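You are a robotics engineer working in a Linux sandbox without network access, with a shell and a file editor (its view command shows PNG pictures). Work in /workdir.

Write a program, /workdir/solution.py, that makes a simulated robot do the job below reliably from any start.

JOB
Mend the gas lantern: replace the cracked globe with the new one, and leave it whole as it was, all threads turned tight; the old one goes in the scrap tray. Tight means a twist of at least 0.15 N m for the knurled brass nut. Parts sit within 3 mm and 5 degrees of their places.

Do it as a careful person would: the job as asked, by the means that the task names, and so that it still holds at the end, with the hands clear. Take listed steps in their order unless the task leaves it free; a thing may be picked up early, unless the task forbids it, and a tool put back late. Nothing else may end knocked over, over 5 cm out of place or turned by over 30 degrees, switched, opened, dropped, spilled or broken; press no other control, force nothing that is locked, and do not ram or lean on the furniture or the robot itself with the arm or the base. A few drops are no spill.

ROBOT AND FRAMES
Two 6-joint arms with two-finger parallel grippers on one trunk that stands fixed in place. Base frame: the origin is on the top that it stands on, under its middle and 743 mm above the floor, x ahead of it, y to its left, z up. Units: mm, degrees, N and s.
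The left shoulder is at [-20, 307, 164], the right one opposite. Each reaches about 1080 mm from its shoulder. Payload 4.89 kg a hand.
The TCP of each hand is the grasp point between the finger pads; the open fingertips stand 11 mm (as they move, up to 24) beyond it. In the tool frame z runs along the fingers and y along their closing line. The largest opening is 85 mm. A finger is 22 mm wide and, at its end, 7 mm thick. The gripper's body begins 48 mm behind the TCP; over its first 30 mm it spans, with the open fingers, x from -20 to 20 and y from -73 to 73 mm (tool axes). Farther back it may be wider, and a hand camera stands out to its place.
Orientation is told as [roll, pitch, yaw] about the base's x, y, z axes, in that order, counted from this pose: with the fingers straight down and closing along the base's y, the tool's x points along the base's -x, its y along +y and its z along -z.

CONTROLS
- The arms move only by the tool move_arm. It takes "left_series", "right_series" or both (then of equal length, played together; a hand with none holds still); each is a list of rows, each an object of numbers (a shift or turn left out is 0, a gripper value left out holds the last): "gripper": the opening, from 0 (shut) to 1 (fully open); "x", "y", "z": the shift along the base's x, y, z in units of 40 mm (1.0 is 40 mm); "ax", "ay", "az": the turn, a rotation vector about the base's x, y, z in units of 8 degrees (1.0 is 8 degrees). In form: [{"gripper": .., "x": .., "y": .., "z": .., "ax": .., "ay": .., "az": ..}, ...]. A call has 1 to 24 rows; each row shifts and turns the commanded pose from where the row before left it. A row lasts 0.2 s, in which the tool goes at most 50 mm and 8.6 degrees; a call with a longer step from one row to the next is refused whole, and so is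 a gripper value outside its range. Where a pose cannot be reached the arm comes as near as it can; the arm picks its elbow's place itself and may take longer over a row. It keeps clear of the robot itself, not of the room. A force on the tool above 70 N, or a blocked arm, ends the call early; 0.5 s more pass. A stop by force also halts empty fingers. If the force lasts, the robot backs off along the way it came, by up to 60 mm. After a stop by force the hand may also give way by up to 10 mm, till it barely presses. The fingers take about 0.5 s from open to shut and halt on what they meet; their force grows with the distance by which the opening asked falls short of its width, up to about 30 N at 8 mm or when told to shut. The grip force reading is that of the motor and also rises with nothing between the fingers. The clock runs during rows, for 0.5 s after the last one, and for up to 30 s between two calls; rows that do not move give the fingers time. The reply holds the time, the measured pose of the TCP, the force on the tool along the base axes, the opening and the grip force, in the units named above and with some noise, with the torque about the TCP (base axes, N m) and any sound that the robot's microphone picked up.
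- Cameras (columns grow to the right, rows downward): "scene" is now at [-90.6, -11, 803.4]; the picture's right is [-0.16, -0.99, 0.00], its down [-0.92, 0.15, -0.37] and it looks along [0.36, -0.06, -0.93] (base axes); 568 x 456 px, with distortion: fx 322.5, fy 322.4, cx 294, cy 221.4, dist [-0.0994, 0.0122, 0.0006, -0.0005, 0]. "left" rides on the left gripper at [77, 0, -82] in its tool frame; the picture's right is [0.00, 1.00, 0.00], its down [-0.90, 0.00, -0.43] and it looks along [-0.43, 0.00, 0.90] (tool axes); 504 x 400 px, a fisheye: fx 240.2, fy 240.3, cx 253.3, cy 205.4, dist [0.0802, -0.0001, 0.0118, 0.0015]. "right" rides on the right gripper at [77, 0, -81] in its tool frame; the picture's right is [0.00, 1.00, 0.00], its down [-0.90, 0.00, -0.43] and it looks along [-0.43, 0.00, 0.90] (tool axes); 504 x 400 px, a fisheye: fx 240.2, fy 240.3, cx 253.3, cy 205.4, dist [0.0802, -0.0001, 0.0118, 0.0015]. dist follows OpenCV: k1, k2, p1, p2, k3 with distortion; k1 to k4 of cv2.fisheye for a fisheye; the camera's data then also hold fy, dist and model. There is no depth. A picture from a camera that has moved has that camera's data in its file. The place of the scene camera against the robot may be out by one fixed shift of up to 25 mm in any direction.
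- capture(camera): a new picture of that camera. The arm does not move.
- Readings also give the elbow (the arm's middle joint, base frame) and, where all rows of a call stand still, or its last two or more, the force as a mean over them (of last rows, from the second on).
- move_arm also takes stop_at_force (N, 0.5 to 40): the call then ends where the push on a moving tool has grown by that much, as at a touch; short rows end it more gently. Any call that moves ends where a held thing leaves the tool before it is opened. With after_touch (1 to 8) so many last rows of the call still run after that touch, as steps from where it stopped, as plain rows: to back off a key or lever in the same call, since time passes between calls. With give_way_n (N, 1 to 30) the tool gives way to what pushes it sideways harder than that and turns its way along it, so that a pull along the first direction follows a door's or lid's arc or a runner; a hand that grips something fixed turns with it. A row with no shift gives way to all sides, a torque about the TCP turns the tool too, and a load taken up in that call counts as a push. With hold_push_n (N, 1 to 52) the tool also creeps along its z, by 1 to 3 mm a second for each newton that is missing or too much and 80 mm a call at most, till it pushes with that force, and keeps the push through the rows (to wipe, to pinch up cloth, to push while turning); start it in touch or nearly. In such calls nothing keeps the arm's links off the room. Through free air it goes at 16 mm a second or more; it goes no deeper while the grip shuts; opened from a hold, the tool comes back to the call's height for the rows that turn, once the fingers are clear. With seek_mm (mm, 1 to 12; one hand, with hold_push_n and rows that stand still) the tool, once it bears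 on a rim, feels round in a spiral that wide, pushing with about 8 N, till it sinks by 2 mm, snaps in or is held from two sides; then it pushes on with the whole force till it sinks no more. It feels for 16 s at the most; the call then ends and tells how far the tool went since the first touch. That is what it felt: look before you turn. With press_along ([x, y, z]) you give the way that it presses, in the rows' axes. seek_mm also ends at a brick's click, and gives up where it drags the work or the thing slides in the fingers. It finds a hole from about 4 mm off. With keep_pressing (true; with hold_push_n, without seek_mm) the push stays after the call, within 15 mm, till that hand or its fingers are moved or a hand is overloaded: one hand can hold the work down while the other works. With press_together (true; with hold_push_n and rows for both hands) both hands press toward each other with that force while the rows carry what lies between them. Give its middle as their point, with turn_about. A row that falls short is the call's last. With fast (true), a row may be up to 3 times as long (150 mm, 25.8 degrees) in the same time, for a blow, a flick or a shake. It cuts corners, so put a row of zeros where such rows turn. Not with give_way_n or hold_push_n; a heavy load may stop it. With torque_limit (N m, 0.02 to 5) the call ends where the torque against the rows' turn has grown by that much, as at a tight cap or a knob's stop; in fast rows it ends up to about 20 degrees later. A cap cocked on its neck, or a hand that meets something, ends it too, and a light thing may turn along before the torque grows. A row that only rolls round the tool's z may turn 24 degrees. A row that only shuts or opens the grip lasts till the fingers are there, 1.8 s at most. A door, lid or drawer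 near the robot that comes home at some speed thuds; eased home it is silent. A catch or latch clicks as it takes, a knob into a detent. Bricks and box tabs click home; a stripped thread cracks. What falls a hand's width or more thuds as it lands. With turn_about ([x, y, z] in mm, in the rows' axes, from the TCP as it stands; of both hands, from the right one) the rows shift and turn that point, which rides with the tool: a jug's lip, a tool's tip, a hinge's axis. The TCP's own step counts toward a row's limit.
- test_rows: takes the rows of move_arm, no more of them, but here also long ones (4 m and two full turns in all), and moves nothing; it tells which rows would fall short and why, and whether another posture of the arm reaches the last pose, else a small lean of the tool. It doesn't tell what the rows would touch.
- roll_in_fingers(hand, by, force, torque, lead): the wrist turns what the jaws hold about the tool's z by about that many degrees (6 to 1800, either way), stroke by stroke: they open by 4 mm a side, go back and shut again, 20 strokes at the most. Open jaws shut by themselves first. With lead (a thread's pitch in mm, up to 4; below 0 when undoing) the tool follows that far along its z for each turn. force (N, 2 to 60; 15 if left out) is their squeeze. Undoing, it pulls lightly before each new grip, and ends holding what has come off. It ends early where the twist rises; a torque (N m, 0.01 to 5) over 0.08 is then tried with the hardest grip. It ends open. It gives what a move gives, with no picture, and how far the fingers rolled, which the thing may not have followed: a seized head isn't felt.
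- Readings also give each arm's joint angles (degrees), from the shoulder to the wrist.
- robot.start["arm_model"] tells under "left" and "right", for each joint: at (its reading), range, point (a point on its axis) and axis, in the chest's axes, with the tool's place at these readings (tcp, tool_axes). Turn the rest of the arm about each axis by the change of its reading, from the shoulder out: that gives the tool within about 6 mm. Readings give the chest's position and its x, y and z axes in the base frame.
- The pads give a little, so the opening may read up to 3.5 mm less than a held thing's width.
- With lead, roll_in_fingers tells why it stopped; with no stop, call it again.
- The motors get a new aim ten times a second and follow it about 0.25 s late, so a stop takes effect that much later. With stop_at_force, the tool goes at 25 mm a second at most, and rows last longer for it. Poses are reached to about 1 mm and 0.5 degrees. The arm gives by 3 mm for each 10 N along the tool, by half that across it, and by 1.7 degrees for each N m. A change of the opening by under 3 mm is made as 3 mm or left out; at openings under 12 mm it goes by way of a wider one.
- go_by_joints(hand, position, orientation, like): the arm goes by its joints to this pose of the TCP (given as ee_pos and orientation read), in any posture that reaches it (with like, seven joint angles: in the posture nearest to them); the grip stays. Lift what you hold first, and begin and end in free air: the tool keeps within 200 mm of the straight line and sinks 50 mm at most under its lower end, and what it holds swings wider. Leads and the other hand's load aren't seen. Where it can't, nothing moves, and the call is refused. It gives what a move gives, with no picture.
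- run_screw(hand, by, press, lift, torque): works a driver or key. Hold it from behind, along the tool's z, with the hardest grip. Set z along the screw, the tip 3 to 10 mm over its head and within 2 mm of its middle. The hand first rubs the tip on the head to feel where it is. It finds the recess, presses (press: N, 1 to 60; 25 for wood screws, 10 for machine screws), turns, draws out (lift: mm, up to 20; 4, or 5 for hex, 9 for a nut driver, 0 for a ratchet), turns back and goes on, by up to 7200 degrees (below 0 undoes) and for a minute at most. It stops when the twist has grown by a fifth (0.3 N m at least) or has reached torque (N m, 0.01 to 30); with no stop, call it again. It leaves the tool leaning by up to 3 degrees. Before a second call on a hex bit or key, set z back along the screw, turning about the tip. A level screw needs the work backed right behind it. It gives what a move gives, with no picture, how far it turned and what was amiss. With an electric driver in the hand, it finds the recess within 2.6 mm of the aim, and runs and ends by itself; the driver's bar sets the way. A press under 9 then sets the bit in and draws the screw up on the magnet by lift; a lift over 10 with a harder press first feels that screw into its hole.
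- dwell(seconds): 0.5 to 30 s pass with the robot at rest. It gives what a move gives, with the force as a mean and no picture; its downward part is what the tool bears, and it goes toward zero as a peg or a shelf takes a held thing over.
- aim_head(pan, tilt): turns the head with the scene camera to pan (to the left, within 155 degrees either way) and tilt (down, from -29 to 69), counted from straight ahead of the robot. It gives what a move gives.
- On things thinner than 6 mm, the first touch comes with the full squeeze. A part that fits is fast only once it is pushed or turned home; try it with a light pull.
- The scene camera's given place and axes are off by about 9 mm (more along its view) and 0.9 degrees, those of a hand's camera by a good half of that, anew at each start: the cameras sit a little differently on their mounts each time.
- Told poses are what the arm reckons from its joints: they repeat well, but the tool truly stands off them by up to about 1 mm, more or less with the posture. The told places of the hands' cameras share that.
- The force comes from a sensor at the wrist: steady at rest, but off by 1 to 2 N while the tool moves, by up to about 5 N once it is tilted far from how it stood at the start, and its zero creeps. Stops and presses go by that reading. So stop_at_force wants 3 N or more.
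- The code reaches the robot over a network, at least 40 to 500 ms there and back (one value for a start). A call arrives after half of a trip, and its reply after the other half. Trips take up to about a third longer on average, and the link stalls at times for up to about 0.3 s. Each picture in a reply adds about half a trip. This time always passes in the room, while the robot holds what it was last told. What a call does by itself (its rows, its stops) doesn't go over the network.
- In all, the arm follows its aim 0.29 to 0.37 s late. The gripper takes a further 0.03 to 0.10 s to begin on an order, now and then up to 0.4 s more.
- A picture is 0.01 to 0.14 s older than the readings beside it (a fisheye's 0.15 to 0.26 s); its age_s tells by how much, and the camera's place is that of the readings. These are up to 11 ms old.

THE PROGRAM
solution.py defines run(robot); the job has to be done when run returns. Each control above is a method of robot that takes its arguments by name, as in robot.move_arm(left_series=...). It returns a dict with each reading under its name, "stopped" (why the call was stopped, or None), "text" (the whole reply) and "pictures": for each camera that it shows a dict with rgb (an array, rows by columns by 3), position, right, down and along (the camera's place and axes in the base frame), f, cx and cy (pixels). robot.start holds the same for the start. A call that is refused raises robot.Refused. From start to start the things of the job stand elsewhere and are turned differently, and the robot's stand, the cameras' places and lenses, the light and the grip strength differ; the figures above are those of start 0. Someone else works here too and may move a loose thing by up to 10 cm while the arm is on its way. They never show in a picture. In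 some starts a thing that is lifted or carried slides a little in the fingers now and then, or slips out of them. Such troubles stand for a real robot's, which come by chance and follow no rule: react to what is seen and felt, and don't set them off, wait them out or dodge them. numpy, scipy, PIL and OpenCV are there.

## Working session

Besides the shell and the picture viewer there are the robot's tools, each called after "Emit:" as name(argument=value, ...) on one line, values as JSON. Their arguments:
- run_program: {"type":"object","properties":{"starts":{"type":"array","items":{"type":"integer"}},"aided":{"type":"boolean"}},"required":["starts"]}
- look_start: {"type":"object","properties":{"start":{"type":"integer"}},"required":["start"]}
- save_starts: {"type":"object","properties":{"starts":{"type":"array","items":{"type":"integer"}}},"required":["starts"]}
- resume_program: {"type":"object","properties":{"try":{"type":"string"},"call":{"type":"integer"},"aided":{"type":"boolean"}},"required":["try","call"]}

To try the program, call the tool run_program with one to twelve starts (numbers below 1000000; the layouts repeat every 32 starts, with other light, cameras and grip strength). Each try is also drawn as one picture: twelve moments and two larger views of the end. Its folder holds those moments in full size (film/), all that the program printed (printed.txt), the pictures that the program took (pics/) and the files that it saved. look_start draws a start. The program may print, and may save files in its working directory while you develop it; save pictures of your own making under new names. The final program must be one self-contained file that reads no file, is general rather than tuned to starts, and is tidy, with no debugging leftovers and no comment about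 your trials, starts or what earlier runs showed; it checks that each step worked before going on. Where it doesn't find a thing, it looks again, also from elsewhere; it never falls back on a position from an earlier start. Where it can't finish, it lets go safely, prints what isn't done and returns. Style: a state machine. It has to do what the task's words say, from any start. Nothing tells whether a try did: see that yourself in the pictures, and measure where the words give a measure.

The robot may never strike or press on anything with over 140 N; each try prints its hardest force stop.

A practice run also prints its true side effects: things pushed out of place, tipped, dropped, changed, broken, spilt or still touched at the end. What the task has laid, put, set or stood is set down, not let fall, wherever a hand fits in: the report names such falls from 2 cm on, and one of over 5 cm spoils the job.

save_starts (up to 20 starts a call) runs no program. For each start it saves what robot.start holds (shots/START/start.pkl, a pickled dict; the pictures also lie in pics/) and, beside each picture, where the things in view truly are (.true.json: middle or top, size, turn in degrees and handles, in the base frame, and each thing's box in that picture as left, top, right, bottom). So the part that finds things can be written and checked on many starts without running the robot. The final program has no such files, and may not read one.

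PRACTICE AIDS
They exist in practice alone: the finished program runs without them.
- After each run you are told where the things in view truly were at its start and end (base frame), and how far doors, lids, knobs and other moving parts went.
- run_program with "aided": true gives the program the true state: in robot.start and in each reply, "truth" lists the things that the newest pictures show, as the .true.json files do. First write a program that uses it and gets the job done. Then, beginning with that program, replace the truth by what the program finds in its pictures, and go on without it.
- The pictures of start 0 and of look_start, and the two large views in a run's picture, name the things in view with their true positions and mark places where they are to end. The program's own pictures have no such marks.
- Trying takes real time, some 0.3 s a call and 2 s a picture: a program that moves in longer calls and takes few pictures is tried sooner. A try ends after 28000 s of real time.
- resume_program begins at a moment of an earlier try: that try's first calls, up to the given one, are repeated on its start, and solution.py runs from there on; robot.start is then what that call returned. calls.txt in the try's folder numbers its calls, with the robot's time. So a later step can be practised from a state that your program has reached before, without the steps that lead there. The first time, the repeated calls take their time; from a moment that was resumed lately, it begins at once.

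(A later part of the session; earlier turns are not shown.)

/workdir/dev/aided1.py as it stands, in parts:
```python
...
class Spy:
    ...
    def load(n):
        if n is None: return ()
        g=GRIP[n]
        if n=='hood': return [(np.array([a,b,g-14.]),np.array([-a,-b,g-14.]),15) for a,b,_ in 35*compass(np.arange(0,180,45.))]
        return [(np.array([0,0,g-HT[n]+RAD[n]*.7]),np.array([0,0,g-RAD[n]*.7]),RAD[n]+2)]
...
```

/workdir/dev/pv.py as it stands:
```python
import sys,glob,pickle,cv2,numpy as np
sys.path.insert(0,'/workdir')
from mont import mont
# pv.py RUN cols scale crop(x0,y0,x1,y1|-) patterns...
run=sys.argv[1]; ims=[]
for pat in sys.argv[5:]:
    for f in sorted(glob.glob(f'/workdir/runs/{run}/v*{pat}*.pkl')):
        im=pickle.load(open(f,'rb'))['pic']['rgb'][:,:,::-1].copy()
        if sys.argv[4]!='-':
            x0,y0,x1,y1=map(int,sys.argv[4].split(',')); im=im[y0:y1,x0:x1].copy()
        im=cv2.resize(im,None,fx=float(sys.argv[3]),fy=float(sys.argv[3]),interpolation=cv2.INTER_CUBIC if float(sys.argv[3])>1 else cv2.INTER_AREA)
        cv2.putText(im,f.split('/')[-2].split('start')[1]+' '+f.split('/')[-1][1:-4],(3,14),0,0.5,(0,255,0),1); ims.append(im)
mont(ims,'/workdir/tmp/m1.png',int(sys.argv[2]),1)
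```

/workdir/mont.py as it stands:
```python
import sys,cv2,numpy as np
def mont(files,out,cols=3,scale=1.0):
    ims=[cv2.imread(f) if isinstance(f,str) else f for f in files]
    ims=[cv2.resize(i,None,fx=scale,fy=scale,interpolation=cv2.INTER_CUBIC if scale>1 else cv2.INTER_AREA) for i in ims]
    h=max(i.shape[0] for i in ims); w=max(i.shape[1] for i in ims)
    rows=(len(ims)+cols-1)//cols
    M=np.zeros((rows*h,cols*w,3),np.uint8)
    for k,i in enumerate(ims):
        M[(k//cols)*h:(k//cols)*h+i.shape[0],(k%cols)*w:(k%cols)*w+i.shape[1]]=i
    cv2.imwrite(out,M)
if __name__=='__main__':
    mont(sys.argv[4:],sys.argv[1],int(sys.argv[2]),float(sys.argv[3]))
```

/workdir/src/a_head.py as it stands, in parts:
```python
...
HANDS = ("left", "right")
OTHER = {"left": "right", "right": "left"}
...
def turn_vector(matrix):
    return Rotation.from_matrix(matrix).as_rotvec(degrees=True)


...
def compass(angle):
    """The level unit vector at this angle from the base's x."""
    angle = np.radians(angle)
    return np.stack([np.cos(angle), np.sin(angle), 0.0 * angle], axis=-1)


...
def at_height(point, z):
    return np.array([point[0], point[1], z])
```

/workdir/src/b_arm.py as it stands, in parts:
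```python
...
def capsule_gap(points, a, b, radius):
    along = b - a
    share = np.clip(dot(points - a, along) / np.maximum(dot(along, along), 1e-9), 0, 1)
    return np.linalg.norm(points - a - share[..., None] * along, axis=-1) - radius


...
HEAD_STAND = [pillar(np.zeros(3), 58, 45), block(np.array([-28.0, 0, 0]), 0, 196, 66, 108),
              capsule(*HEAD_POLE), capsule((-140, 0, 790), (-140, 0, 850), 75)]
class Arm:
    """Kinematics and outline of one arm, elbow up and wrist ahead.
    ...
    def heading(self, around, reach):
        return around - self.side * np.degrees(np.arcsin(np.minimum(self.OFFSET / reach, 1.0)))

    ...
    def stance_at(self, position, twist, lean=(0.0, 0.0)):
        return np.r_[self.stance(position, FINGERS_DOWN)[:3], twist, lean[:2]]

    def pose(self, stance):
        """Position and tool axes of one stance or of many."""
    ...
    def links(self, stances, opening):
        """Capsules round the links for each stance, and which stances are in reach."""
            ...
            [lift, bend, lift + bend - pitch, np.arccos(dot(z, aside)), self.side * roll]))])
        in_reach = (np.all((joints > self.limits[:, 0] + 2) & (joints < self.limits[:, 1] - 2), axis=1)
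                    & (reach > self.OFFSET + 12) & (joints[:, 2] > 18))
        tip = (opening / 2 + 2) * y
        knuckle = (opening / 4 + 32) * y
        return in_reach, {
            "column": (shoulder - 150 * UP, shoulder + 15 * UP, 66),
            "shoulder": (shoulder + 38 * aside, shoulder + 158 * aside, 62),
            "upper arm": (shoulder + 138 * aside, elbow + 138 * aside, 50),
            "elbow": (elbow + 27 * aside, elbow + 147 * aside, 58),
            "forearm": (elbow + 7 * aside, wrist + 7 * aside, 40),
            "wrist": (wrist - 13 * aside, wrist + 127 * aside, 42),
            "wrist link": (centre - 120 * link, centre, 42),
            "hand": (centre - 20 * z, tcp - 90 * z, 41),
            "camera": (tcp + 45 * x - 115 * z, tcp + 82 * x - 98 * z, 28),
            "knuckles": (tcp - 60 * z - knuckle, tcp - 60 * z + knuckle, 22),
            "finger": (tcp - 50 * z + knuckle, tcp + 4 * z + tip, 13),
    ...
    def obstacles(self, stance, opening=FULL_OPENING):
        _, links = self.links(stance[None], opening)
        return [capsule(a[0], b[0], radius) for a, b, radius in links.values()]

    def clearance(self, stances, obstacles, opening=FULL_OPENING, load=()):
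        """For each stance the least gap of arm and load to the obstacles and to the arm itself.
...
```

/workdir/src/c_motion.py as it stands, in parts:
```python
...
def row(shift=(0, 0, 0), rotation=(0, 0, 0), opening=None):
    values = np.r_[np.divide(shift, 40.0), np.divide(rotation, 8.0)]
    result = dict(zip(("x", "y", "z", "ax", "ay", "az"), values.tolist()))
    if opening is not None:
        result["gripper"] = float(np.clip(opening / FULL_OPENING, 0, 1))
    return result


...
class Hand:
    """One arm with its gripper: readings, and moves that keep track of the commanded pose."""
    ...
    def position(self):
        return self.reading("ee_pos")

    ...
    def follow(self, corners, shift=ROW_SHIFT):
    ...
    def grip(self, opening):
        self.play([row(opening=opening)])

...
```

View /workdir/tmp/m1.png

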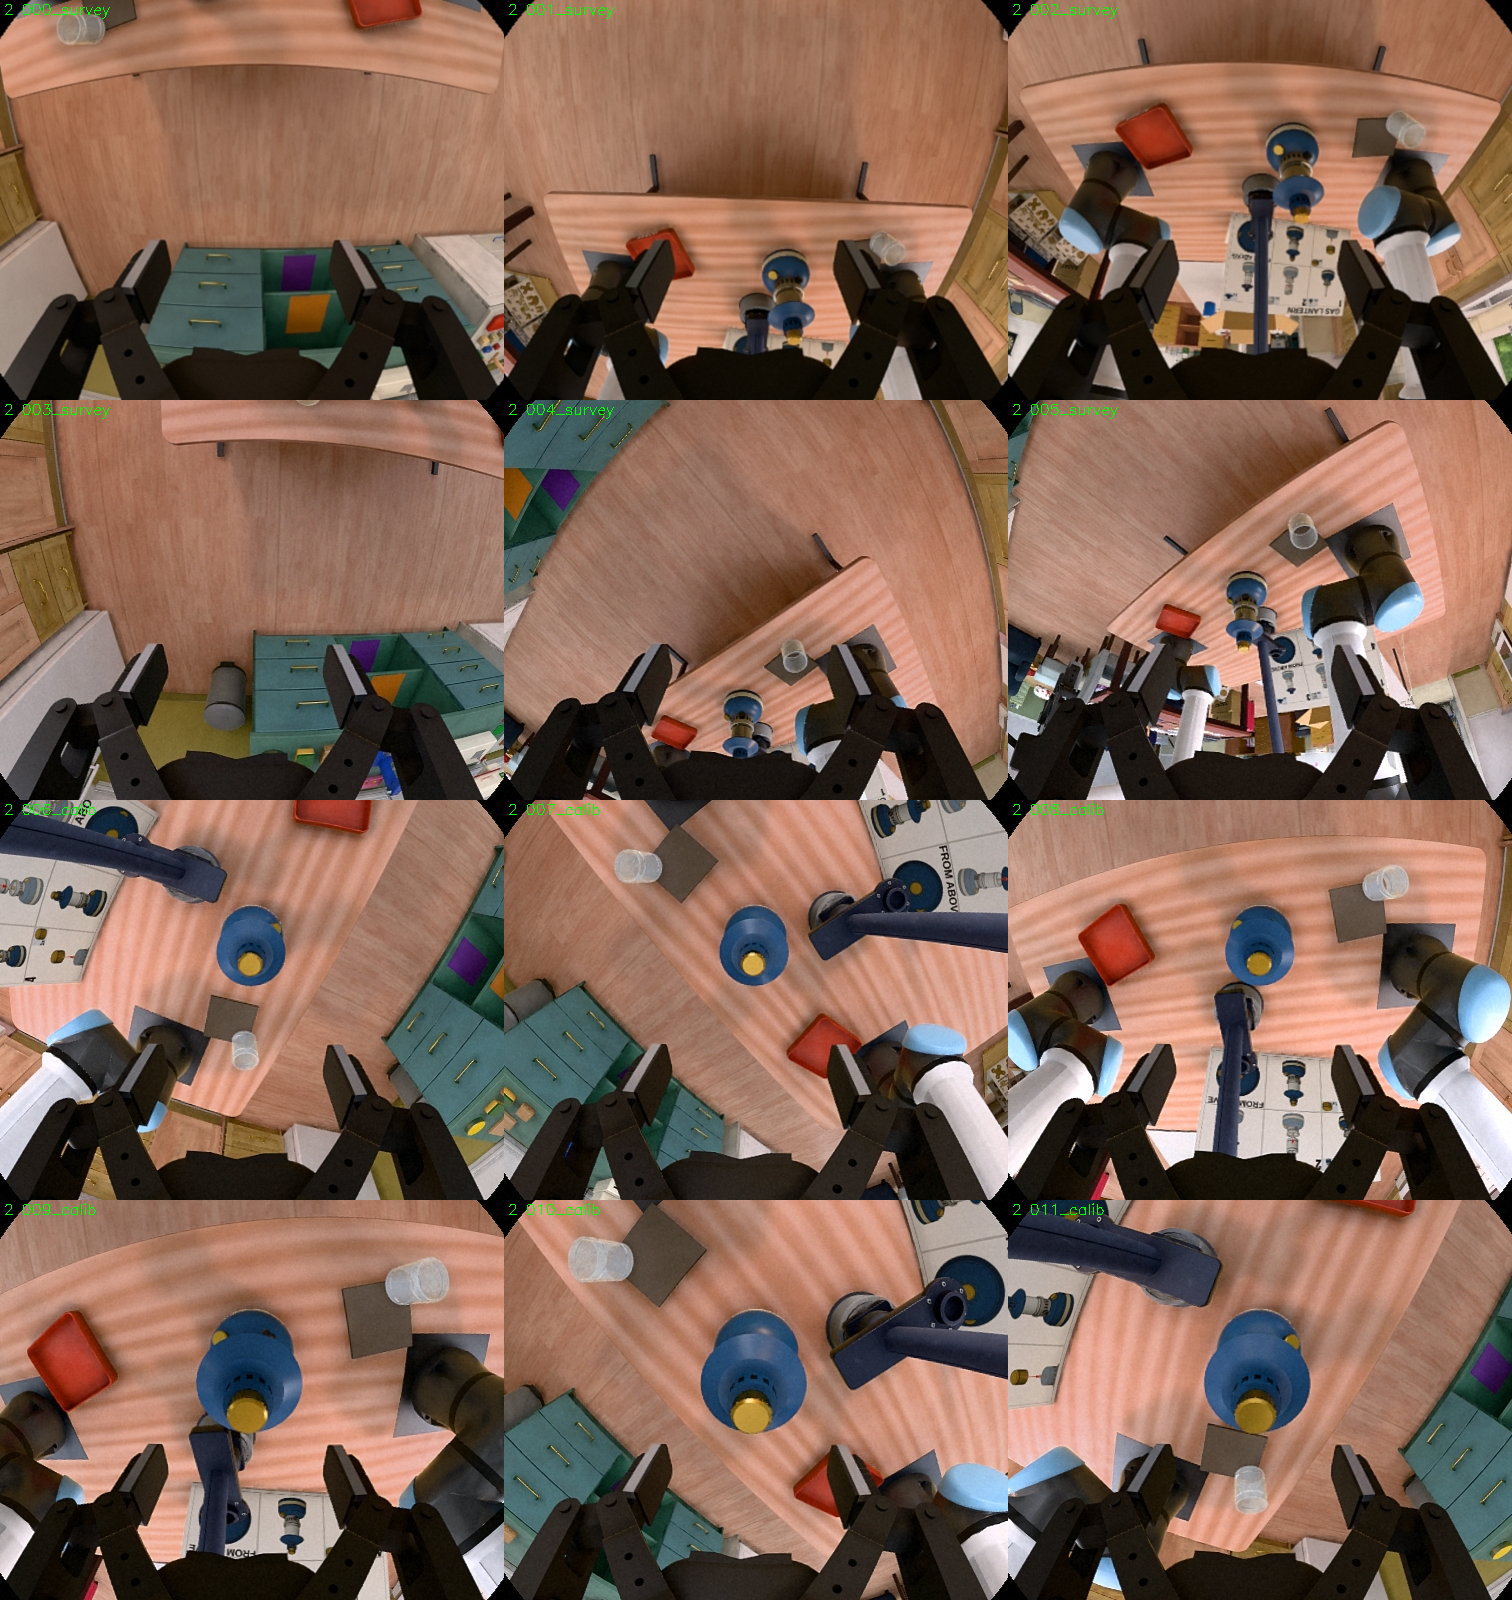

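```bash
cd /workdir && python dev/pv.py 011_start2 8 0.85 132,90,372,380 012_ 013_ 014_ 015_ 016_ 017_ 018_ 019_ 02?_ 03?_ 04?_ 05?_
```

```text
(no output)
```

View /workdir/tmp/m1.png

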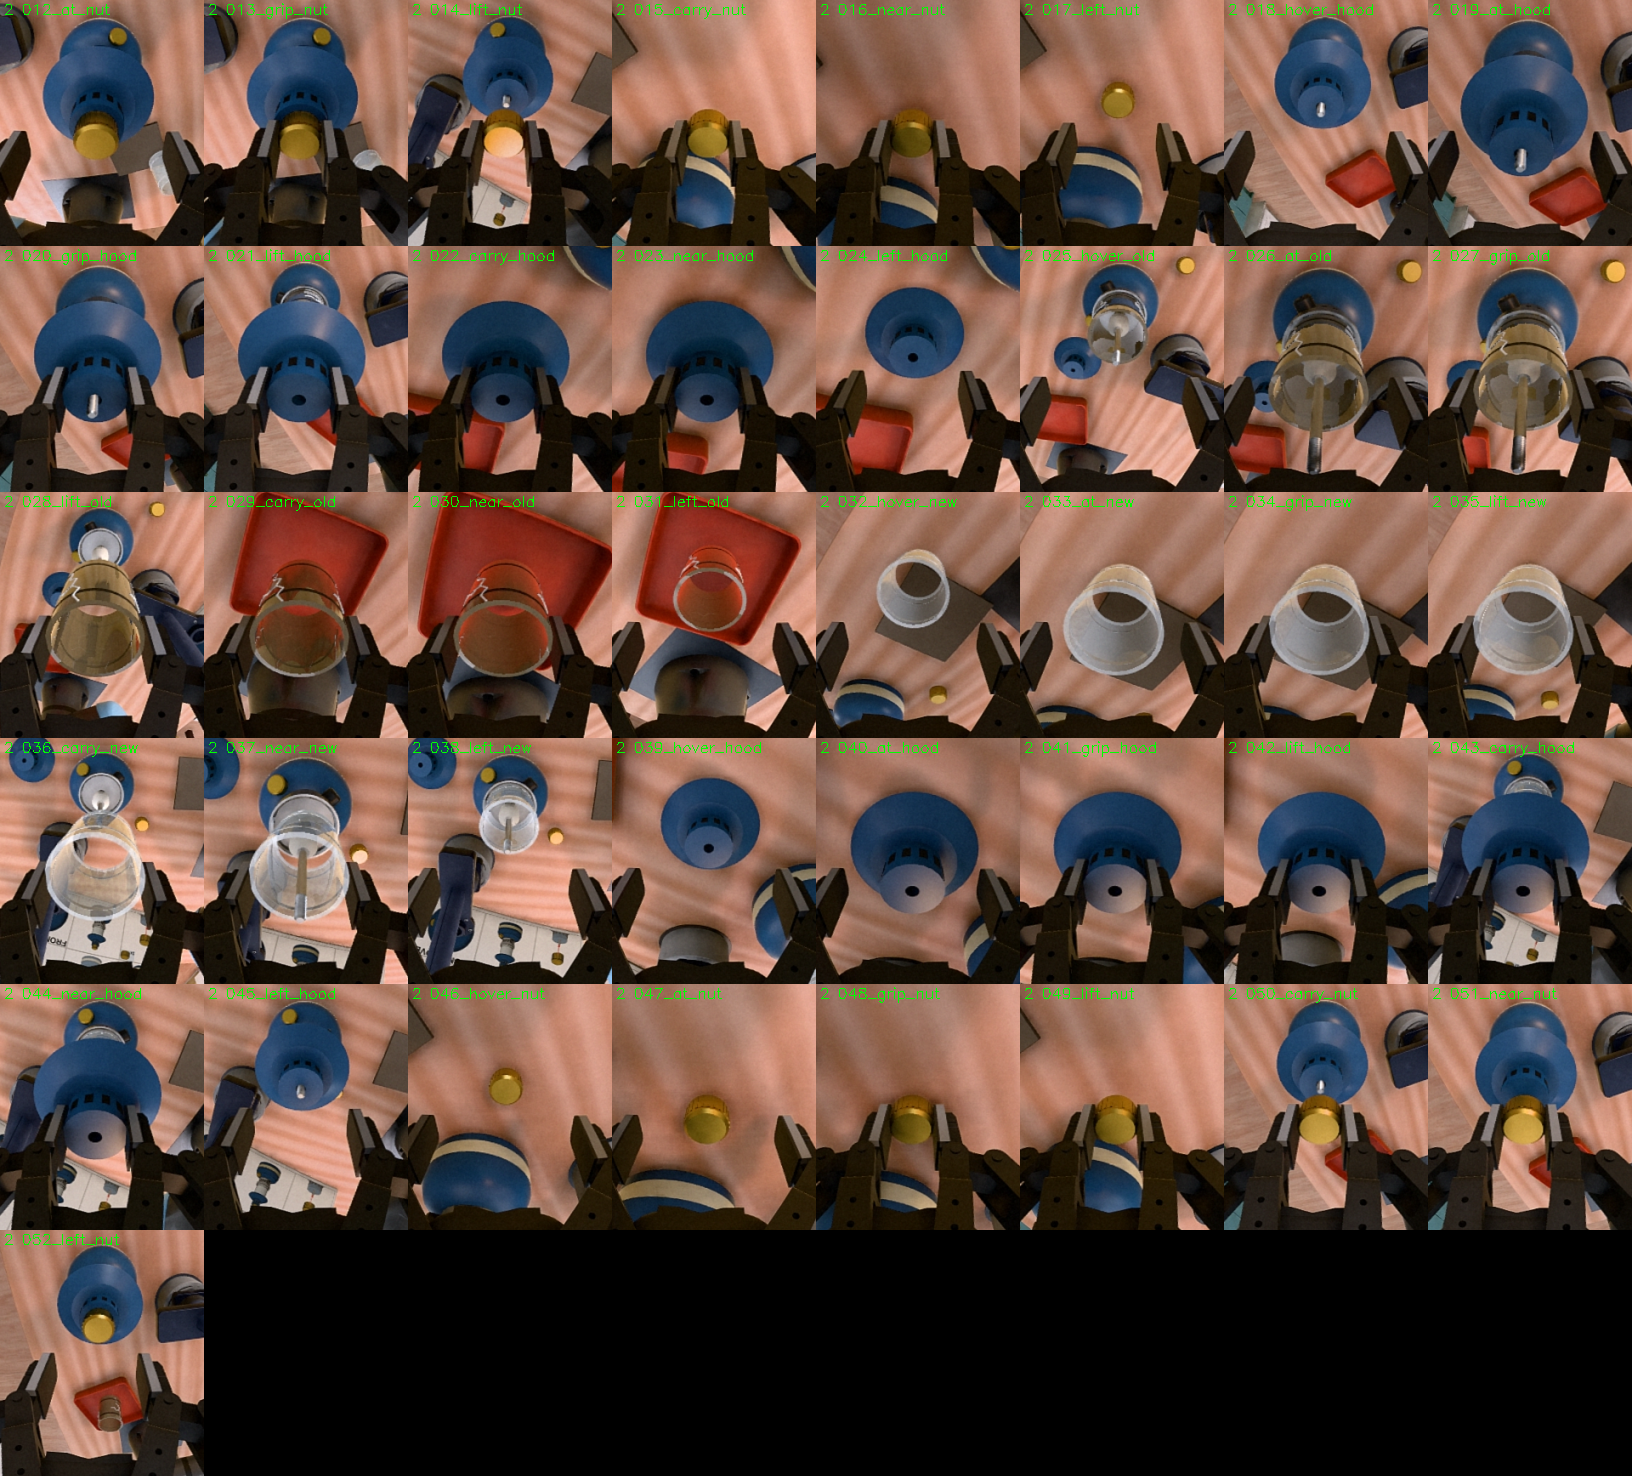

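```bash
cd /workdir && python dev/pv.py '011_start*' 4 0.8 - 002_ && python - <<'E'
import pickle,numpy as np,glob
for s in list(range(32)):
    d=pickle.load(open(f'shots/{s}/start.pkl','rb'))
    import json
    T={}
    for c in ('scene','left','right'):
        for t in json.load(open(f'shots/{s}/pics/000_{c}.true.json'))['things']: T[t['name']]=t
    f=lambda n:(' '.join('%4d'%v for v in T[n].get('centre',T[n].get('top'))[:2]) if n in T else '   ?    ?')
    print(s,'L',np.round(d['left_ee_pos']).astype(int),'R',np.round(d['right_ee_pos']).astype(int),'cam',np.round(d['pictures']['scene']['position']).astype(int),'|',f('gas lantern tank'),'|',f('new globe'),'|',f('lantern scrap'),'|',f('lantern leaflet'),T.get('lantern leaflet',{}).get('yaw'))
E
```

```text
0 L [473 -37 444] R [ 318 -462  431] cam [-91 -11 803] |  156 -101 |  188 -352 |  171  141 |    ?    ? None
1 L [459 119 413] R [ 490 -272  415] cam [-84 -12 808] |  151  -11 |  267 -309 |  174  209 |    ?    ? None
2 L [474  18 391] R [ 528 -410  431] cam [1377 1145 1133] |  151  -64 |  240 -304 |  173  253 |    ?    ? None
3 L [461 112 397] R [ 444 -343  477] cam [-76  12 814] |  213  -37 |  223 -259 |  115  178 |    ?    ? None
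4 L [474  23 411] R [ 420 -372  411] cam [-90  -5 804] |  149  -59 |  231 -328 |  241  265 |    ?    ? None
5 L [475 298 423] R [ 375 -101  478] cam [-89   4 804] |  190   44 |  199 -315 |  134  259 |    ?    ? None
6 L [470  59 469] R [ 576 -431  393] cam [  -16 -3164  1552] |  178  -46 |   66  197 |   30 -265 |  461  103 -65.0
7 L [537 163 373] R [ 513 -282  373] cam [1427  502 1461] |  342  -23 |  203 -180 |  496  166 |  234  297 52.0
8 L [474  -7 405] R [ 372 -420  420] cam [-81 -32 814] |  111 -108 |  162 -306 |  169  124 |    ?    ? None
9 L [473 -35 411] R [ 513 -282  411] cam [-75  -6 814] |  236 -138 |  157 -331 |  228  136 |    ?    ? None
10 L [469  76 412] R [ 412 -381  435] cam [-87   2 805] |  240  -92 |  179 -250 |  162  257 |    ?    ? None
11 L [504 247 410] R [ 458 -123  384] cam [-95  -2 800] |  144   27 |   37  217 |   -2 -256 |  453   -9 -82.0
12 L [493 268 383] R [ 525 -197  380] cam [1486 1712 1185] |  162   39 |  247 -243 |  183  217 |    ?    ? None
13 L [381  72 458] R [ 397 -397  459] cam [-88  -7 805] |  193  -82 |  157 -292 |  270  262 |    ?    ? None
14 L [426 210 472] R [376 -95 471] cam [-84  -6 807] |  170   39 |  226 -322 |  171  262 |    ?    ? None
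15 L [378  88 431] R [ 480 -291  454] cam [-87   0 805] |  220  -19 |  205 -304 |  219  208 |    ?    ? None
16 L [442 172 422] R [ 422 -218  468] cam [-78  11 813] |  157  -25 |  166 -235 |  203  270 |    ?    ? None
17 L [458 121 376] R [ 490 -273  439] cam [-90  -3 803] |  155  -52 |  243 -275 |  204  289 |    ?    ? None
18 L [474 -24 408] R [ 467 -580  422] cam [-94   2 801] |  155  -87 |  294 -332 |  174  199 |    ?    ? None
19 L [370 120 468] R [ 449 -154  453] cam [ 946  339 1176] |  179   11 |  286 -293 |  169  219 |    ?    ? None
20 L [518 216 397] R [ 427 -208  419] cam [-82  -4 809] |  274  -24 |  505 -183 |  104  203 |  173 -260 130.0
21 L [470  65 412] R [ 517 -329  376] cam [-88   3 805] |  189  -41 |  201 -264 |  301  210 |    ?    ? None
22 L [463 318 410] R [ 460 -119  391] cam [-89   2 804] |  184   51 |  162 -259 |  203  289 |    ?    ? None
23 L [450 336 400] R [380 -79 446] cam [-79  -2 811] |  202   45 |  174 -281 |  216  272 |    ?    ? None
24 L [471 305 472] R [ 530 -183  400] cam [-76  19 816] |  188   16 |  277 -260 |  181  288 |    ?    ? None
25 L [557 -62 373] R [ 388 -484  417] cam [-79 -21 813] |  147  -85 |  267 -355 |  153  176 |    ?    ? None
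26 L [450 155 419] R [ 509 -236  411] cam [-90   2 803] |  203  -11 |  198 -297 |  137  259 |    ?    ? None
27 L [472 -53 436] R [ 451 -605  441] cam [ 957  857 1038] |   55 -137 |  254 -368 |  228  126 |    ?    ? None
28 L [468  80 373] R [ 465 -314  419] cam [-84   2 808] |  258  -78 |  219 -229 |  216  221 |    ?    ? None
29 L [453 144 437] R [ 410 -239  470] cam [-79  -6 811] |  205   -5 |  157 -281 |  213  229 |    ?    ? None
30 L [472 -48 446] R [ 483 -585  377] cam [1162  644 1064] |  212 -107 |  228 -370 |  165  214 |    ?    ? None
31 L [412 549 404] R [388  26 346] cam [-91  14 804] |  179  113 |  148 -214 |  255  313 |    ?    ? None
```

View /workdir/tmp/m1.png

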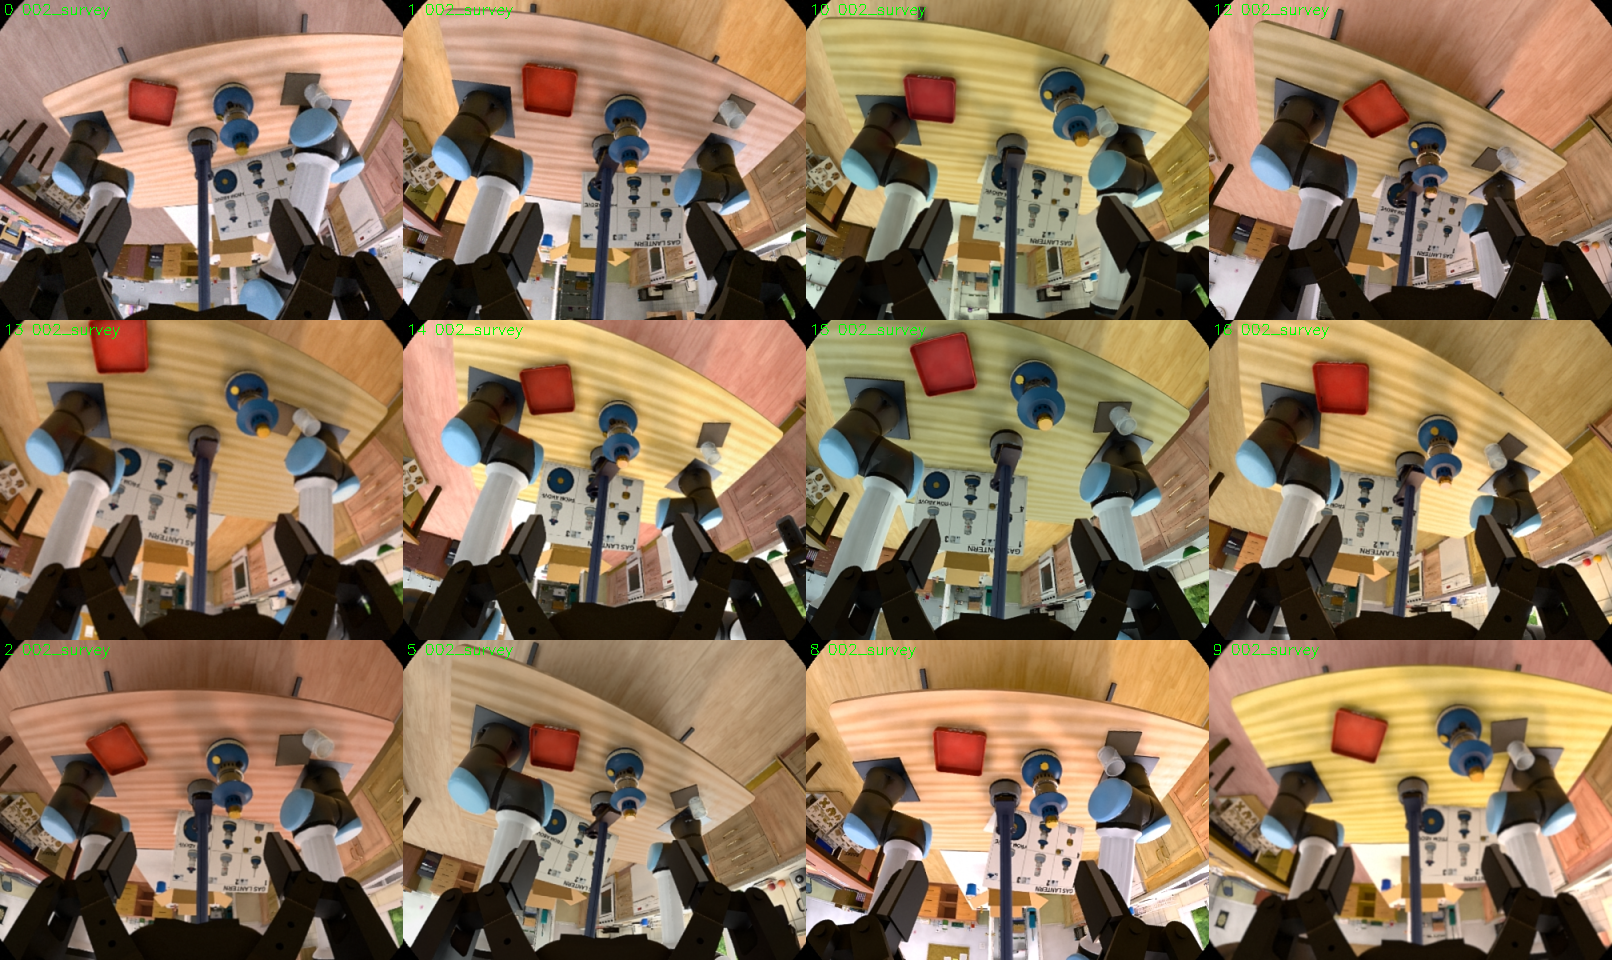

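```bash
cd /workdir && python dev/pv.py 011_start8 4 2.2 162,90,342,350 012_ 019_ 026_ 028_ 033_ 036_ 040_ 047_
```

```text
(no output)
```

View /workdir/tmp/m1.png

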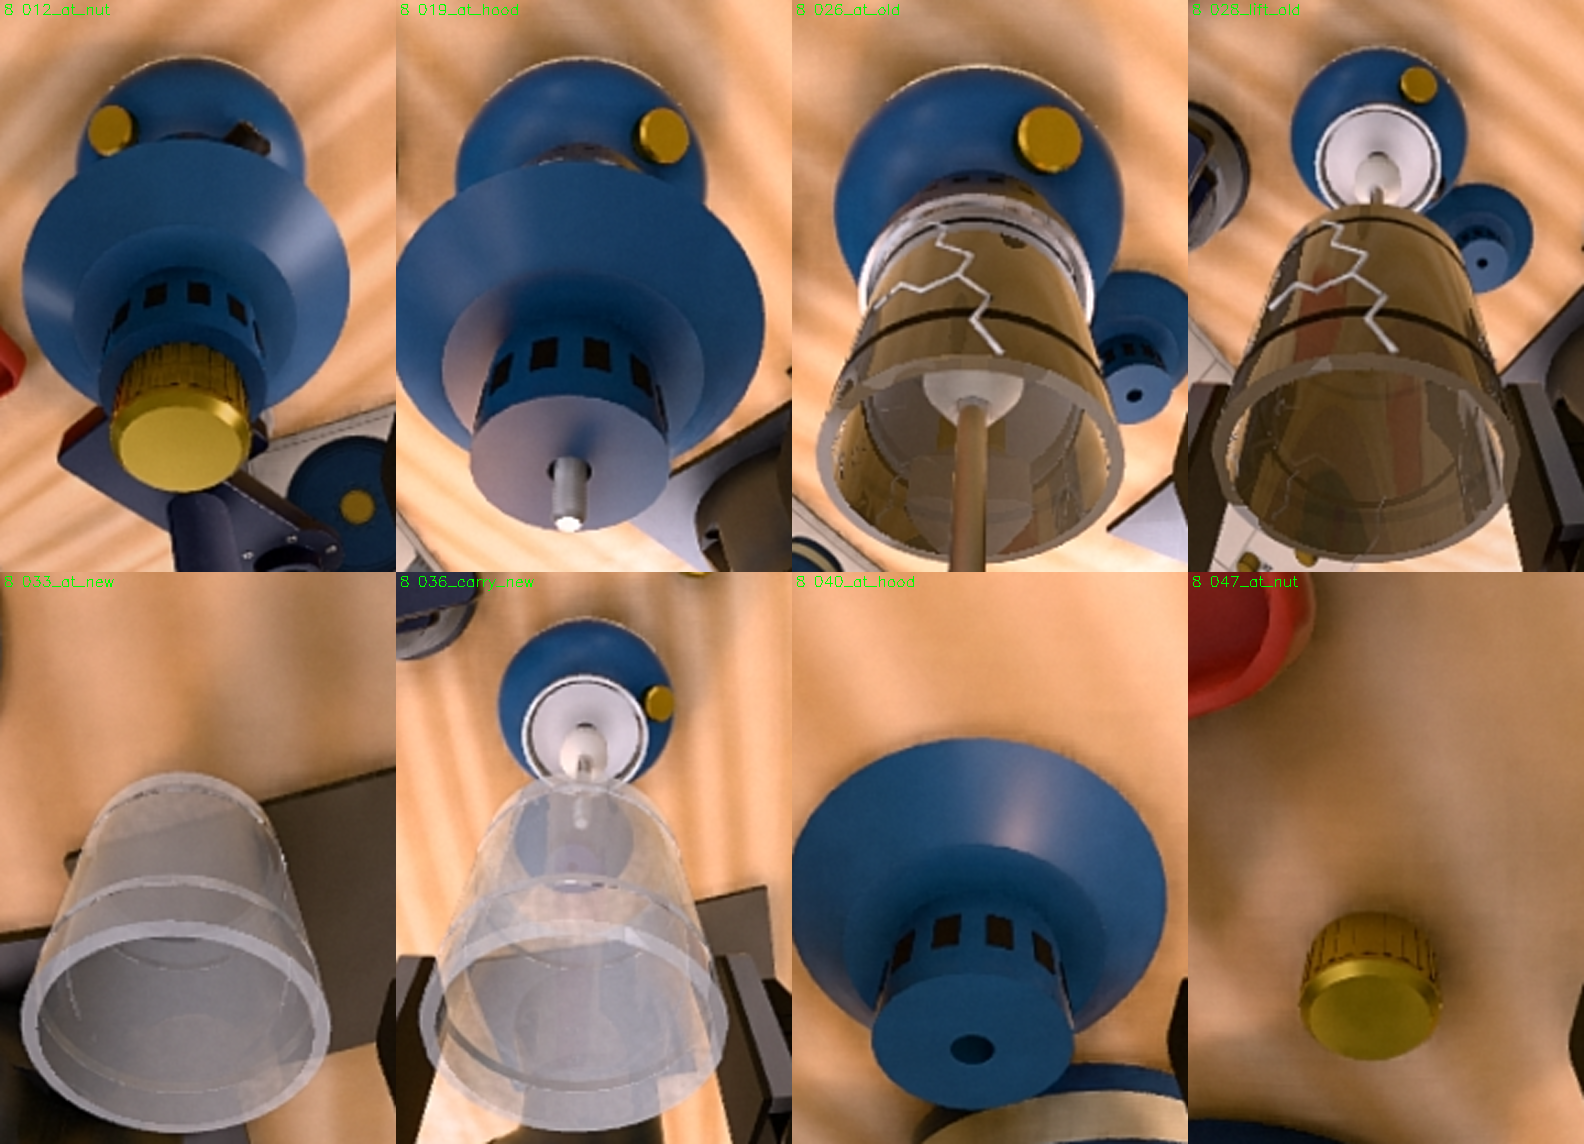

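```bash
cd /workdir && cat > dev/e2.py <<'E'

import pickle, time
def run(robot):
    H={h:Hand(robot,h) for h in HANDS}
    rng=np.random.default_rng(int(abs(H['left'].position[1])*10))
    out=[]; t0=time.time()
    def rows_to(hand,stances):
        P,A=hand.arm.pose(np.array(stances))
        return [row(b-a,turn_vector(B@A_.T)) for a,b,A_,B in zip(P,P[1:],A,A[1:])]
    for phase in range(6):
        hand=H[HANDS[phase%2]]; idle=H[OTHER[hand.name]]
        sgn=np.sign(idle.arm.shoulder[1])
        for h in (hand,idle):
            s=np.sign(h.arm.shoulder[1])
            hd=0 if h is hand else s*rng.uniform(0,70); r=400 if h is hand else rng.uniform(250,450)
            g=np.array([hd-h.arm.heading(0,r),r,450 if h is hand else rng.uniform(430,600),0,0,0.])
            try: h.follow([h.stance,g])
            except Trouble as e: print(e)
        op=[85,85,50,50,85,85][phase]; hand.grip(op)
        n=0
        while n<110:
            kind=rng.integers(3)
            c=[hand.arm.shoulder,idle.arm.shoulder,np.zeros(3)][kind]
            P=at_height(c,0)+rng.uniform(*[(140,300),(100,260),(60,170)][kind])*compass(rng.uniform(-130,130))
            if abs(P[1])>400: continue
            tw=rng.uniform(-165,165)
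            zs=np.linspace(400,25,21)
            S=np.array([hand.arm.stance_at(at_height(P,z),tw) for z in zs])
            o=HEAD_STAND+idle.arm.obstacles(idle.stance)
            cl=hand.arm.clearance(S,o,op)
            if cl[0]<25 or cl.min()>45: continue
            k=np.argmax(cl<60); k2=np.argmax(cl<-15) if (cl<-15).any() else 20
            zs=np.r_[400,np.linspace(zs[max(k-1,0)]-1,zs[k2],20)]
            S=np.array([hand.arm.stance_at(at_height(P,z),tw) for z in zs])
            way=list(np.linspace(hand.stance,S[0],4)[:3])+list(S)
            try: rep=robot.test_rows(**{hand.name+'_series':rows_to(hand,way)})
            except robot.Refused as e: print(e); n+=1; continue
            if not out: print(rep)
            out.append(dict(hand=hand.name,way=np.array(way),idle=idle.stance,opening=op,idle_opening=idle.opening,text=rep['text'],rep={k:v for k,v in rep.items() if k!='pictures'})); n+=1
    pickle.dump(dict(out=out,model=robot.start['arm_model'],chest=robot.start['chest position']),open('tests.pkl','wb'))
    print(time.time()-t0)
E
cat src/a_head.py src/b_arm.py src/c_motion.py dev/e2.py > solution.py
```

```text
(no output)
```

Emit:
run_program(starts=[1,3], aided=true)

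```text
start 1: the program ran to its end; ended at 140 s after 678 calls; force stops 0; side effects: none; picture: runs/012_start1/film.png
truly, at the start (base frame, mm): gas lantern tank middle [151.0, -11.0, 106.0], turned 156.0 degrees; new globe middle [267.0, -309.0, 40.0], turned 149.0 degrees; lantern hood middle [151.0, -11.0, 180.0], turned 156.0 degrees; knurled brass nut middle [151.0, -11.0, 210.0], turned 156.0 degrees; cracked globe middle [151.0, -11.0, 132.0], turned 156.0 degrees; lantern scrap top [174.0, 209.0, 3.0], turned 92.0 degrees
truly, at the end (base frame, mm): gas lantern tank middle [151.0, -11.0, 106.0], turned 156.0 degrees; new globe middle [267.0, -309.0, 40.0], turned 149.0 degrees; lantern hood middle [151.0, -11.0, 180.0], turned 156.0 degrees; knurled brass nut middle [151.0, -11.0, 210.0], turned 156.0 degrees; cracked globe middle [151.0, -11.0, 132.0], turned 156.0 degrees; lantern scrap top [174.0, 209.0, 3.0], turned 92.0 degrees
{'stopped': None, 'text': "left hand would fall short: row 12, 13, 14, 15, 16, 17, 18, 19, 20, 21, 22, 23 (row 12: the arm would meet the robot's body; short by 4.0 mm and 0.0 degrees; no clear posture reaches the last pose from here; it does with the tool turned by [15.0, 1.0, 0.0] degrees about the base axes)", 'left hand would fall short': "row 12, 13, 14, 15, 16, 17, 18, 19, 20, 21, 22, 23 (row 12: the arm would meet the robot's body; short by 4.0 mm and 0.0 degrees; no clear posture reaches the last pose from here; it does with the tool turned by [15.0, 1.0, 0.0] degrees about the base axes)", 'truth': [{'name': 'gas lantern tank', 'centre': [151.0, -11.0, 106.0], 'size': [118.0, 118.0, 214.0], 'yaw': 156.0, 'tilt': 0, 'foot_top_z': [-1.0, 213.0]}, {'name': 'new globe', 'centre': [267.0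, -309.0, 40.0], 'size': [58.0, 57.0, 70.0], 'yaw': 149.0, 'tilt': 0, 'foot_top_z': [5.0, 75.0]}, {'name': 'lantern hood', 'centre': [151.0, -11.0, 180.0], 'size': [96.0, 94.0, 42.0], 'yaw': 156.0, 'tilt': 0, 'foot_top_z': [159.0, 201.0]}, {'name': 'knurled brass nut', 'centre': [151.0, -11.0, 210.0], 'size': [28.0, 28.0, 18.0], 'yaw': 156.0, 'tilt': 0, 'foot_top_z': [201.0, 219.0]}, {'name': 'cracked globe', 'centre': [151.0, -11.0, 132.0], 'size': [58.0, 57.0, 70.0], 'yaw': 156.0, 'tilt': 0, 'foot_top_z': [97.0, 167.0]}, {'name': 'lantern scrap', 'top': [174.0, 209.0, 3.0], 'size': [134.0, 134.0], 'yaw': 92.0}], 'pictures': {}}
177.78238368034363

start 3: the program ran to its end; ended at 171 s after 678 calls; force stops 0; side effects: none; picture: runs/012_start3/film.png
truly, at the start (base frame, mm): gas lantern tank middle [213.0, -37.0, 102.0], turned 86.0 degrees; new globe middle [223.0, -259.0, 36.0], turned -98.0 degrees; lantern hood middle [213.0, -37.0, 176.0], turned 86.0 degrees; knurled brass nut middle [213.0, -37.0, 206.0], turned 86.0 degrees; cracked globe middle [213.0, -37.0, 128.0], turned 86.0 degrees; lantern scrap top [115.0, 178.0, -1.0], turned 72.0 degrees
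truly, at the end (base frame, mm): gas lantern tank middle [213.0, -37.0, 102.0], turned 86.0 degrees; new globe middle [223.0, -259.0, 36.0], turned -98.0 degrees; lantern hood middle [213.0, -37.0, 176.0], turned 86.0 degrees; knurled brass nut middle [213.0, -37.0, 206.0], turned 86.0 degrees; cracked globe middle [213.0, -37.0, 128.0], turned 86.0 degrees; lantern scrap top [115.0, 178.0, -1.0], turned 72.0 degrees
{'stopped': None, 'text': "left hand would fall short: row 11, 12, 13, 14, 15, 16, 17, 18, 19, 20, 21, 22, 23 (row 11: the arm would meet the robot's body; short by 7.0 mm and 0.0 degrees; no clear posture reaches the last pose from here; it does with the tool turned by [14.0, -5.0, 0.0] degrees about the base axes)", 'left hand would fall short': "row 11, 12, 13, 14, 15, 16, 17, 18, 19, 20, 21, 22, 23 (row 11: the arm would meet the robot's body; short by 7.0 mm and 0.0 degrees; no clear posture reaches the last pose from here; it does with the tool turned by [14.0, -5.0, 0.0] degrees about the base axes)", 'truth': [{'name': 'gas lantern tank', 'centre': [213.0, -37.0, 102.0], 'size': [118.0, 118.0, 214.0], 'yaw': 86.0, 'tilt': 0, 'foot_top_z': [-5.0, 209.0]}, {'name': 'new globe', 'centre': [223.0, -259.0, 36.0], 'size': [58.0, 57.0, 70.0], 'yaw': -98.0, 'tilt': 0, 'foot_top_z': [1.0, 71.0]}, {'name': 'lantern hood', 'centre': [213.0, -37.0, 176.0], 'size': [96.0, 94.0, 42.0], 'yaw': 86.0, 'tilt': 0, 'foot_top_z': [155.0, 197.0]}, {'name': 'knurled brass nut', 'centre': [213.0, -37.0, 206.0], 'size': [28.0, 28.0, 18.0], 'yaw': 86.0, 'tilt': 0, 'foot_top_z': [197.0, 215.0]}, {'name': 'cracked globe', 'centre': [213.0, -37.0, 128.0], 'size': [58.0, 57.0, 70.0], 'yaw': 86.0, 'tilt': 0, 'foot_top_z': [93.0, 163.0]}, {'name': 'lantern scrap', 'top': [115.0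, 178.0, -1.0], 'size': [134.0, 134.0], 'yaw': 72.0}], 'pictures': {}}
198.07380723953247
```

```bash
cd /workdir && cat > dev/lib.py <<'E'
import glob as _g
for _f in sorted(_g.glob('/workdir/src/*.py')): exec(compile(open(_f).read(),_f,'exec'))
E
cat > dev/tr.py <<'E'
from lib import *
import pickle,re,collections,glob
B=[]; why=collections.Counter()
def segd(a,b,r,c,d,s):
    P=np.linspace(a,b,30); return (capsule_gap(P,c,d,s)-r).min()
for f in glob.glob('/workdir/runs/012_*/tests.pkl'):
    D=pickle.load(open(f,'rb')); A={h:Arm(D['model'][h],D['chest']) for h in HANDS}
    for t in D['out']:
        m=re.search(r'\(row (\d+): ([^;]*); short by ([\d.]+) mm and ([\d.]+)',t['text'])
        if not m: why['ok']+=1; B.append((t,'ok',t['way'][-1])); continue
        k=int(m[1]); why[m[2],k>4]+=1
        if k<4: continue
        s=t['way'][k].copy(); s[2]+=float(m[3]); B.append((t,m[2],s))
def pairs(t,s):
    a=A[t['hand']]; L={k:(v[0][0],v[1][0],v[2]) for k,v in a.links(s[None],t['opening'])[1].items()}
    M={k:(v[0][0],v[1][0],v[2]) for k,v in A[OTHER[t['hand']]].links(t['idle'][None],85)[1].items()}
    names=list(L); R={}
    for name,first in (("column", "wrist"), ("shoulder", "wrist"), ("upper arm", "wrist"),("forearm", "hand")):
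        for n in names[names.index(first):]: R['own '+name,n]=segd(*L[n],*L[name])
    for n in names[1:]:
        for k in M: R['other '+k,n]=segd(*L[n],*M[k])
        for i,o in enumerate(HEAD_STAND): R['head%d'%i,n]=(o(np.linspace(L[n][0],L[n][1],30))-L[n][2]).min()
    return R
if __name__=='__main__':
    print(why)
    G=collections.defaultdict(list)
    for t,w,s in B:
        R=pairs(t,s); k=min(R,key=R.get); G[w[-14:],k].append(R[k])
    for k in sorted(G):
        if len(G[k])>2: print(k,len(G[k]),np.percentile(G[k],[0,10,50,90,100]).round())
E
cd dev && python tr.py
```

```text
Counter({'ok': 650, ("the arm would meet the robot's body", True): 569, ('the arm would meet the other arm', True): 54, ('the arm would meet the other arm', False): 47})
(' the other arm', ('other elbow', 'wrist link')) 8 [14. 16. 27. 33. 35.]
(' the other arm', ('other shoulder', 'finger')) 6 [11. 12. 20. 26. 27.]
(' the other arm', ('other shoulder', 'knuckles')) 3 [ 5.  5.  8. 20. 24.]
(' the other arm', ('other shoulder', 'thumb')) 6 [14. 16. 21. 24. 25.]
(' the other arm', ('other upper arm', 'camera')) 10 [-13. -11.   7.  23.  30.]
(' the other arm', ('other upper arm', 'finger')) 4 [ 1.  3. 10. 15. 17.]
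(' the other arm', ('other upper arm', 'knuckles')) 9 [ 3.  6. 15. 21. 24.]
(' the other arm', ('other upper arm', 'thumb')) 5 [-0.  5. 17. 25. 28.]
("e robot's body", ('head0', 'finger')) 6 [-6. -6. -5. -2.  0.]
("e robot's body", ('head0', 'thumb')) 7 [-5. -5. -0. -0. -0.]
("e robot's body", ('head1', 'finger')) 22 [-21. -15.  -8.   0.   6.]
("e robot's body", ('head1', 'knuckles')) 21 [-20. -15.  -8.  -3.  -2.]
("e robot's body", ('head1', 'thumb')) 24 [-21. -19. -10.  -1.   5.]
("e robot's body", ('head2', 'camera')) 39 [-16. -15. -13. -11. -11.]
("e robot's body", ('head2', 'hand')) 5 [11. 11. 11. 13. 13.]
("e robot's body", ('head2', 'knuckles')) 41 [-3. -1.  2.  5.  5.]
("e robot's body", ('head2', 'wrist link')) 42 [-8. -7. -6. -2.  2.]
("e robot's body", ('own column', 'wrist')) 40 [33. 33. 34. 35. 36.]
("e robot's body", ('own shoulder', 'camera')) 68 [ 5.  7. 10. 25. 32.]
("e robot's body", ('own shoulder', 'finger')) 86 [12. 16. 23. 30. 32.]
("e robot's body", ('own shoulder', 'knuckles')) 28 [16. 25. 31. 34. 34.]
("e robot's body", ('own shoulder', 'thumb')) 60 [14. 18. 22. 29. 30.]
("e robot's body", ('own upper arm', 'wrist link')) 77 [30. 31. 32. 33. 34.]
('ok', ('head0', 'finger')) 24 [-7. -0. 22. 40. 44.]
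('ok', ('head0', 'thumb')) 32 [-4. -0. 22. 37. 41.]
('ok', ('head1', 'camera')) 134 [-13. -13.  -3.  29.  39.]
('ok', ('head1', 'finger')) 32 [-25. -25. -20. -16. -15.]
('ok', ('head1', 'hand')) 82 [-32. -22.   7.  36.  43.]
('ok', ('head1', 'knuckles')) 199 [-26. -21.   8.  35.  44.]
('ok', ('head1', 'thumb')) 41 [-25. -25. -23. -16. -15.]
('ok', ('head2', 'wrist link')) 8 [-5. -3. 17. 32. 36.]
('ok', ('other shoulder', 'hand')) 3 [23. 23. 24. 44. 49.]
('ok', ('own upper arm', 'wrist link')) 93 [28. 30. 37. 44. 45.]
```

```bash
cd /workdir
python - <<'E'
import pickle,numpy as np
d=pickle.load(open('runs/011_start8/v012_at_nut.pkl','rb'))
print({k:v for k,v in d['pic'].items() if k!='rgb'}, d['pic']['rgb'].dtype)
import glob
for r in sorted(glob.glob('runs/011*')):
    d=pickle.load(open(r+'/v002_survey.pkl','rb')); p=d['pic']
    print(r[-8:],((np.array(p['position'])-d['position'])@d['axes']).round(1),(np.array(p['along'])@d['axes']).round(2),p['f'],p['cx'],p['cy'],p['rgb'].shape,p['model'],p.get('age_s'))
E
python dev/pv.py '011_start8' 3 1.0 - 031_ 032_ 046_
```

```text
{'position': array([ 165.2, -162.8,  305.1]), 'right': array([-0.7026, -0.7116, -0.0045]), 'down': array([-0.6432,  0.6323,  0.4318]), 'along': array([-0.3044,  0.3062, -0.9019]), 'f': 240.2, 'cx': 253.3, 'cy': 205.4, 'fy': 240.3, 'dist': array([ 0.0802, -0.0001,  0.0118,  0.0015]), 'model': 'fisheye', 'age_s': 0.201} uint8
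1_start0 [ 77.2   0.6 -81. ] [-0.43 -0.    0.9 ] 240.2 253.3 205.4 (400, 504, 3) fisheye 0.213
1_start1 [ 76.4   0.5 -81.6] [-0.43 -0.    0.9 ] 240.2 253.3 205.4 (400, 504, 3) fisheye 0.17
_start10 [ 77.3   0.9 -81.7] [-0.43 -0.    0.9 ] 240.2 253.3 205.4 (400, 504, 3) fisheye 0.201
_start12 [ 77.    0.4 -81. ] [-0.43 -0.    0.9 ] 240.2 253.3 205.4 (400, 504, 3) fisheye 0.228
_start13 [ 76.9   0.3 -81.5] [-0.43  0.    0.9 ] 240.2 253.3 205.4 (400, 504, 3) fisheye 0.233
_start14 [ 77.    0.2 -81.6] [-0.43 -0.    0.9 ] 240.2 253.3 205.4 (400, 504, 3) fisheye 0.232
_start15 [ 77.5   0.4 -81.4] [-0.43  0.    0.9 ] 240.2 253.3 205.4 (400, 504, 3) fisheye 0.184
_start16 [ 76.9   0.8 -81.5] [-0.43 -0.    0.9 ] 240.2 253.3 205.4 (400, 504, 3) fisheye 0.166
1_start2 [ 77.4   0.3 -81.3] [-0.43 -0.    0.9 ] 240.2 253.3 205.4 (400, 504, 3) fisheye 0.188
1_start5 [ 77.1   0.5 -81.3] [-0.43  0.    0.9 ] 240.2 253.3 205.4 (400, 504, 3) fisheye 0.178
1_start8 [ 76.9   0.6 -81.9] [-0.43 -0.    0.9 ] 240.2 253.3 205.4 (400, 504, 3) fisheye 0.187
1_start9 [ 77.2   0.4 -81.6] [-0.43  0.    0.9 ] 240.2 253.3 205.4 (400, 504, 3) fisheye 0.251
```

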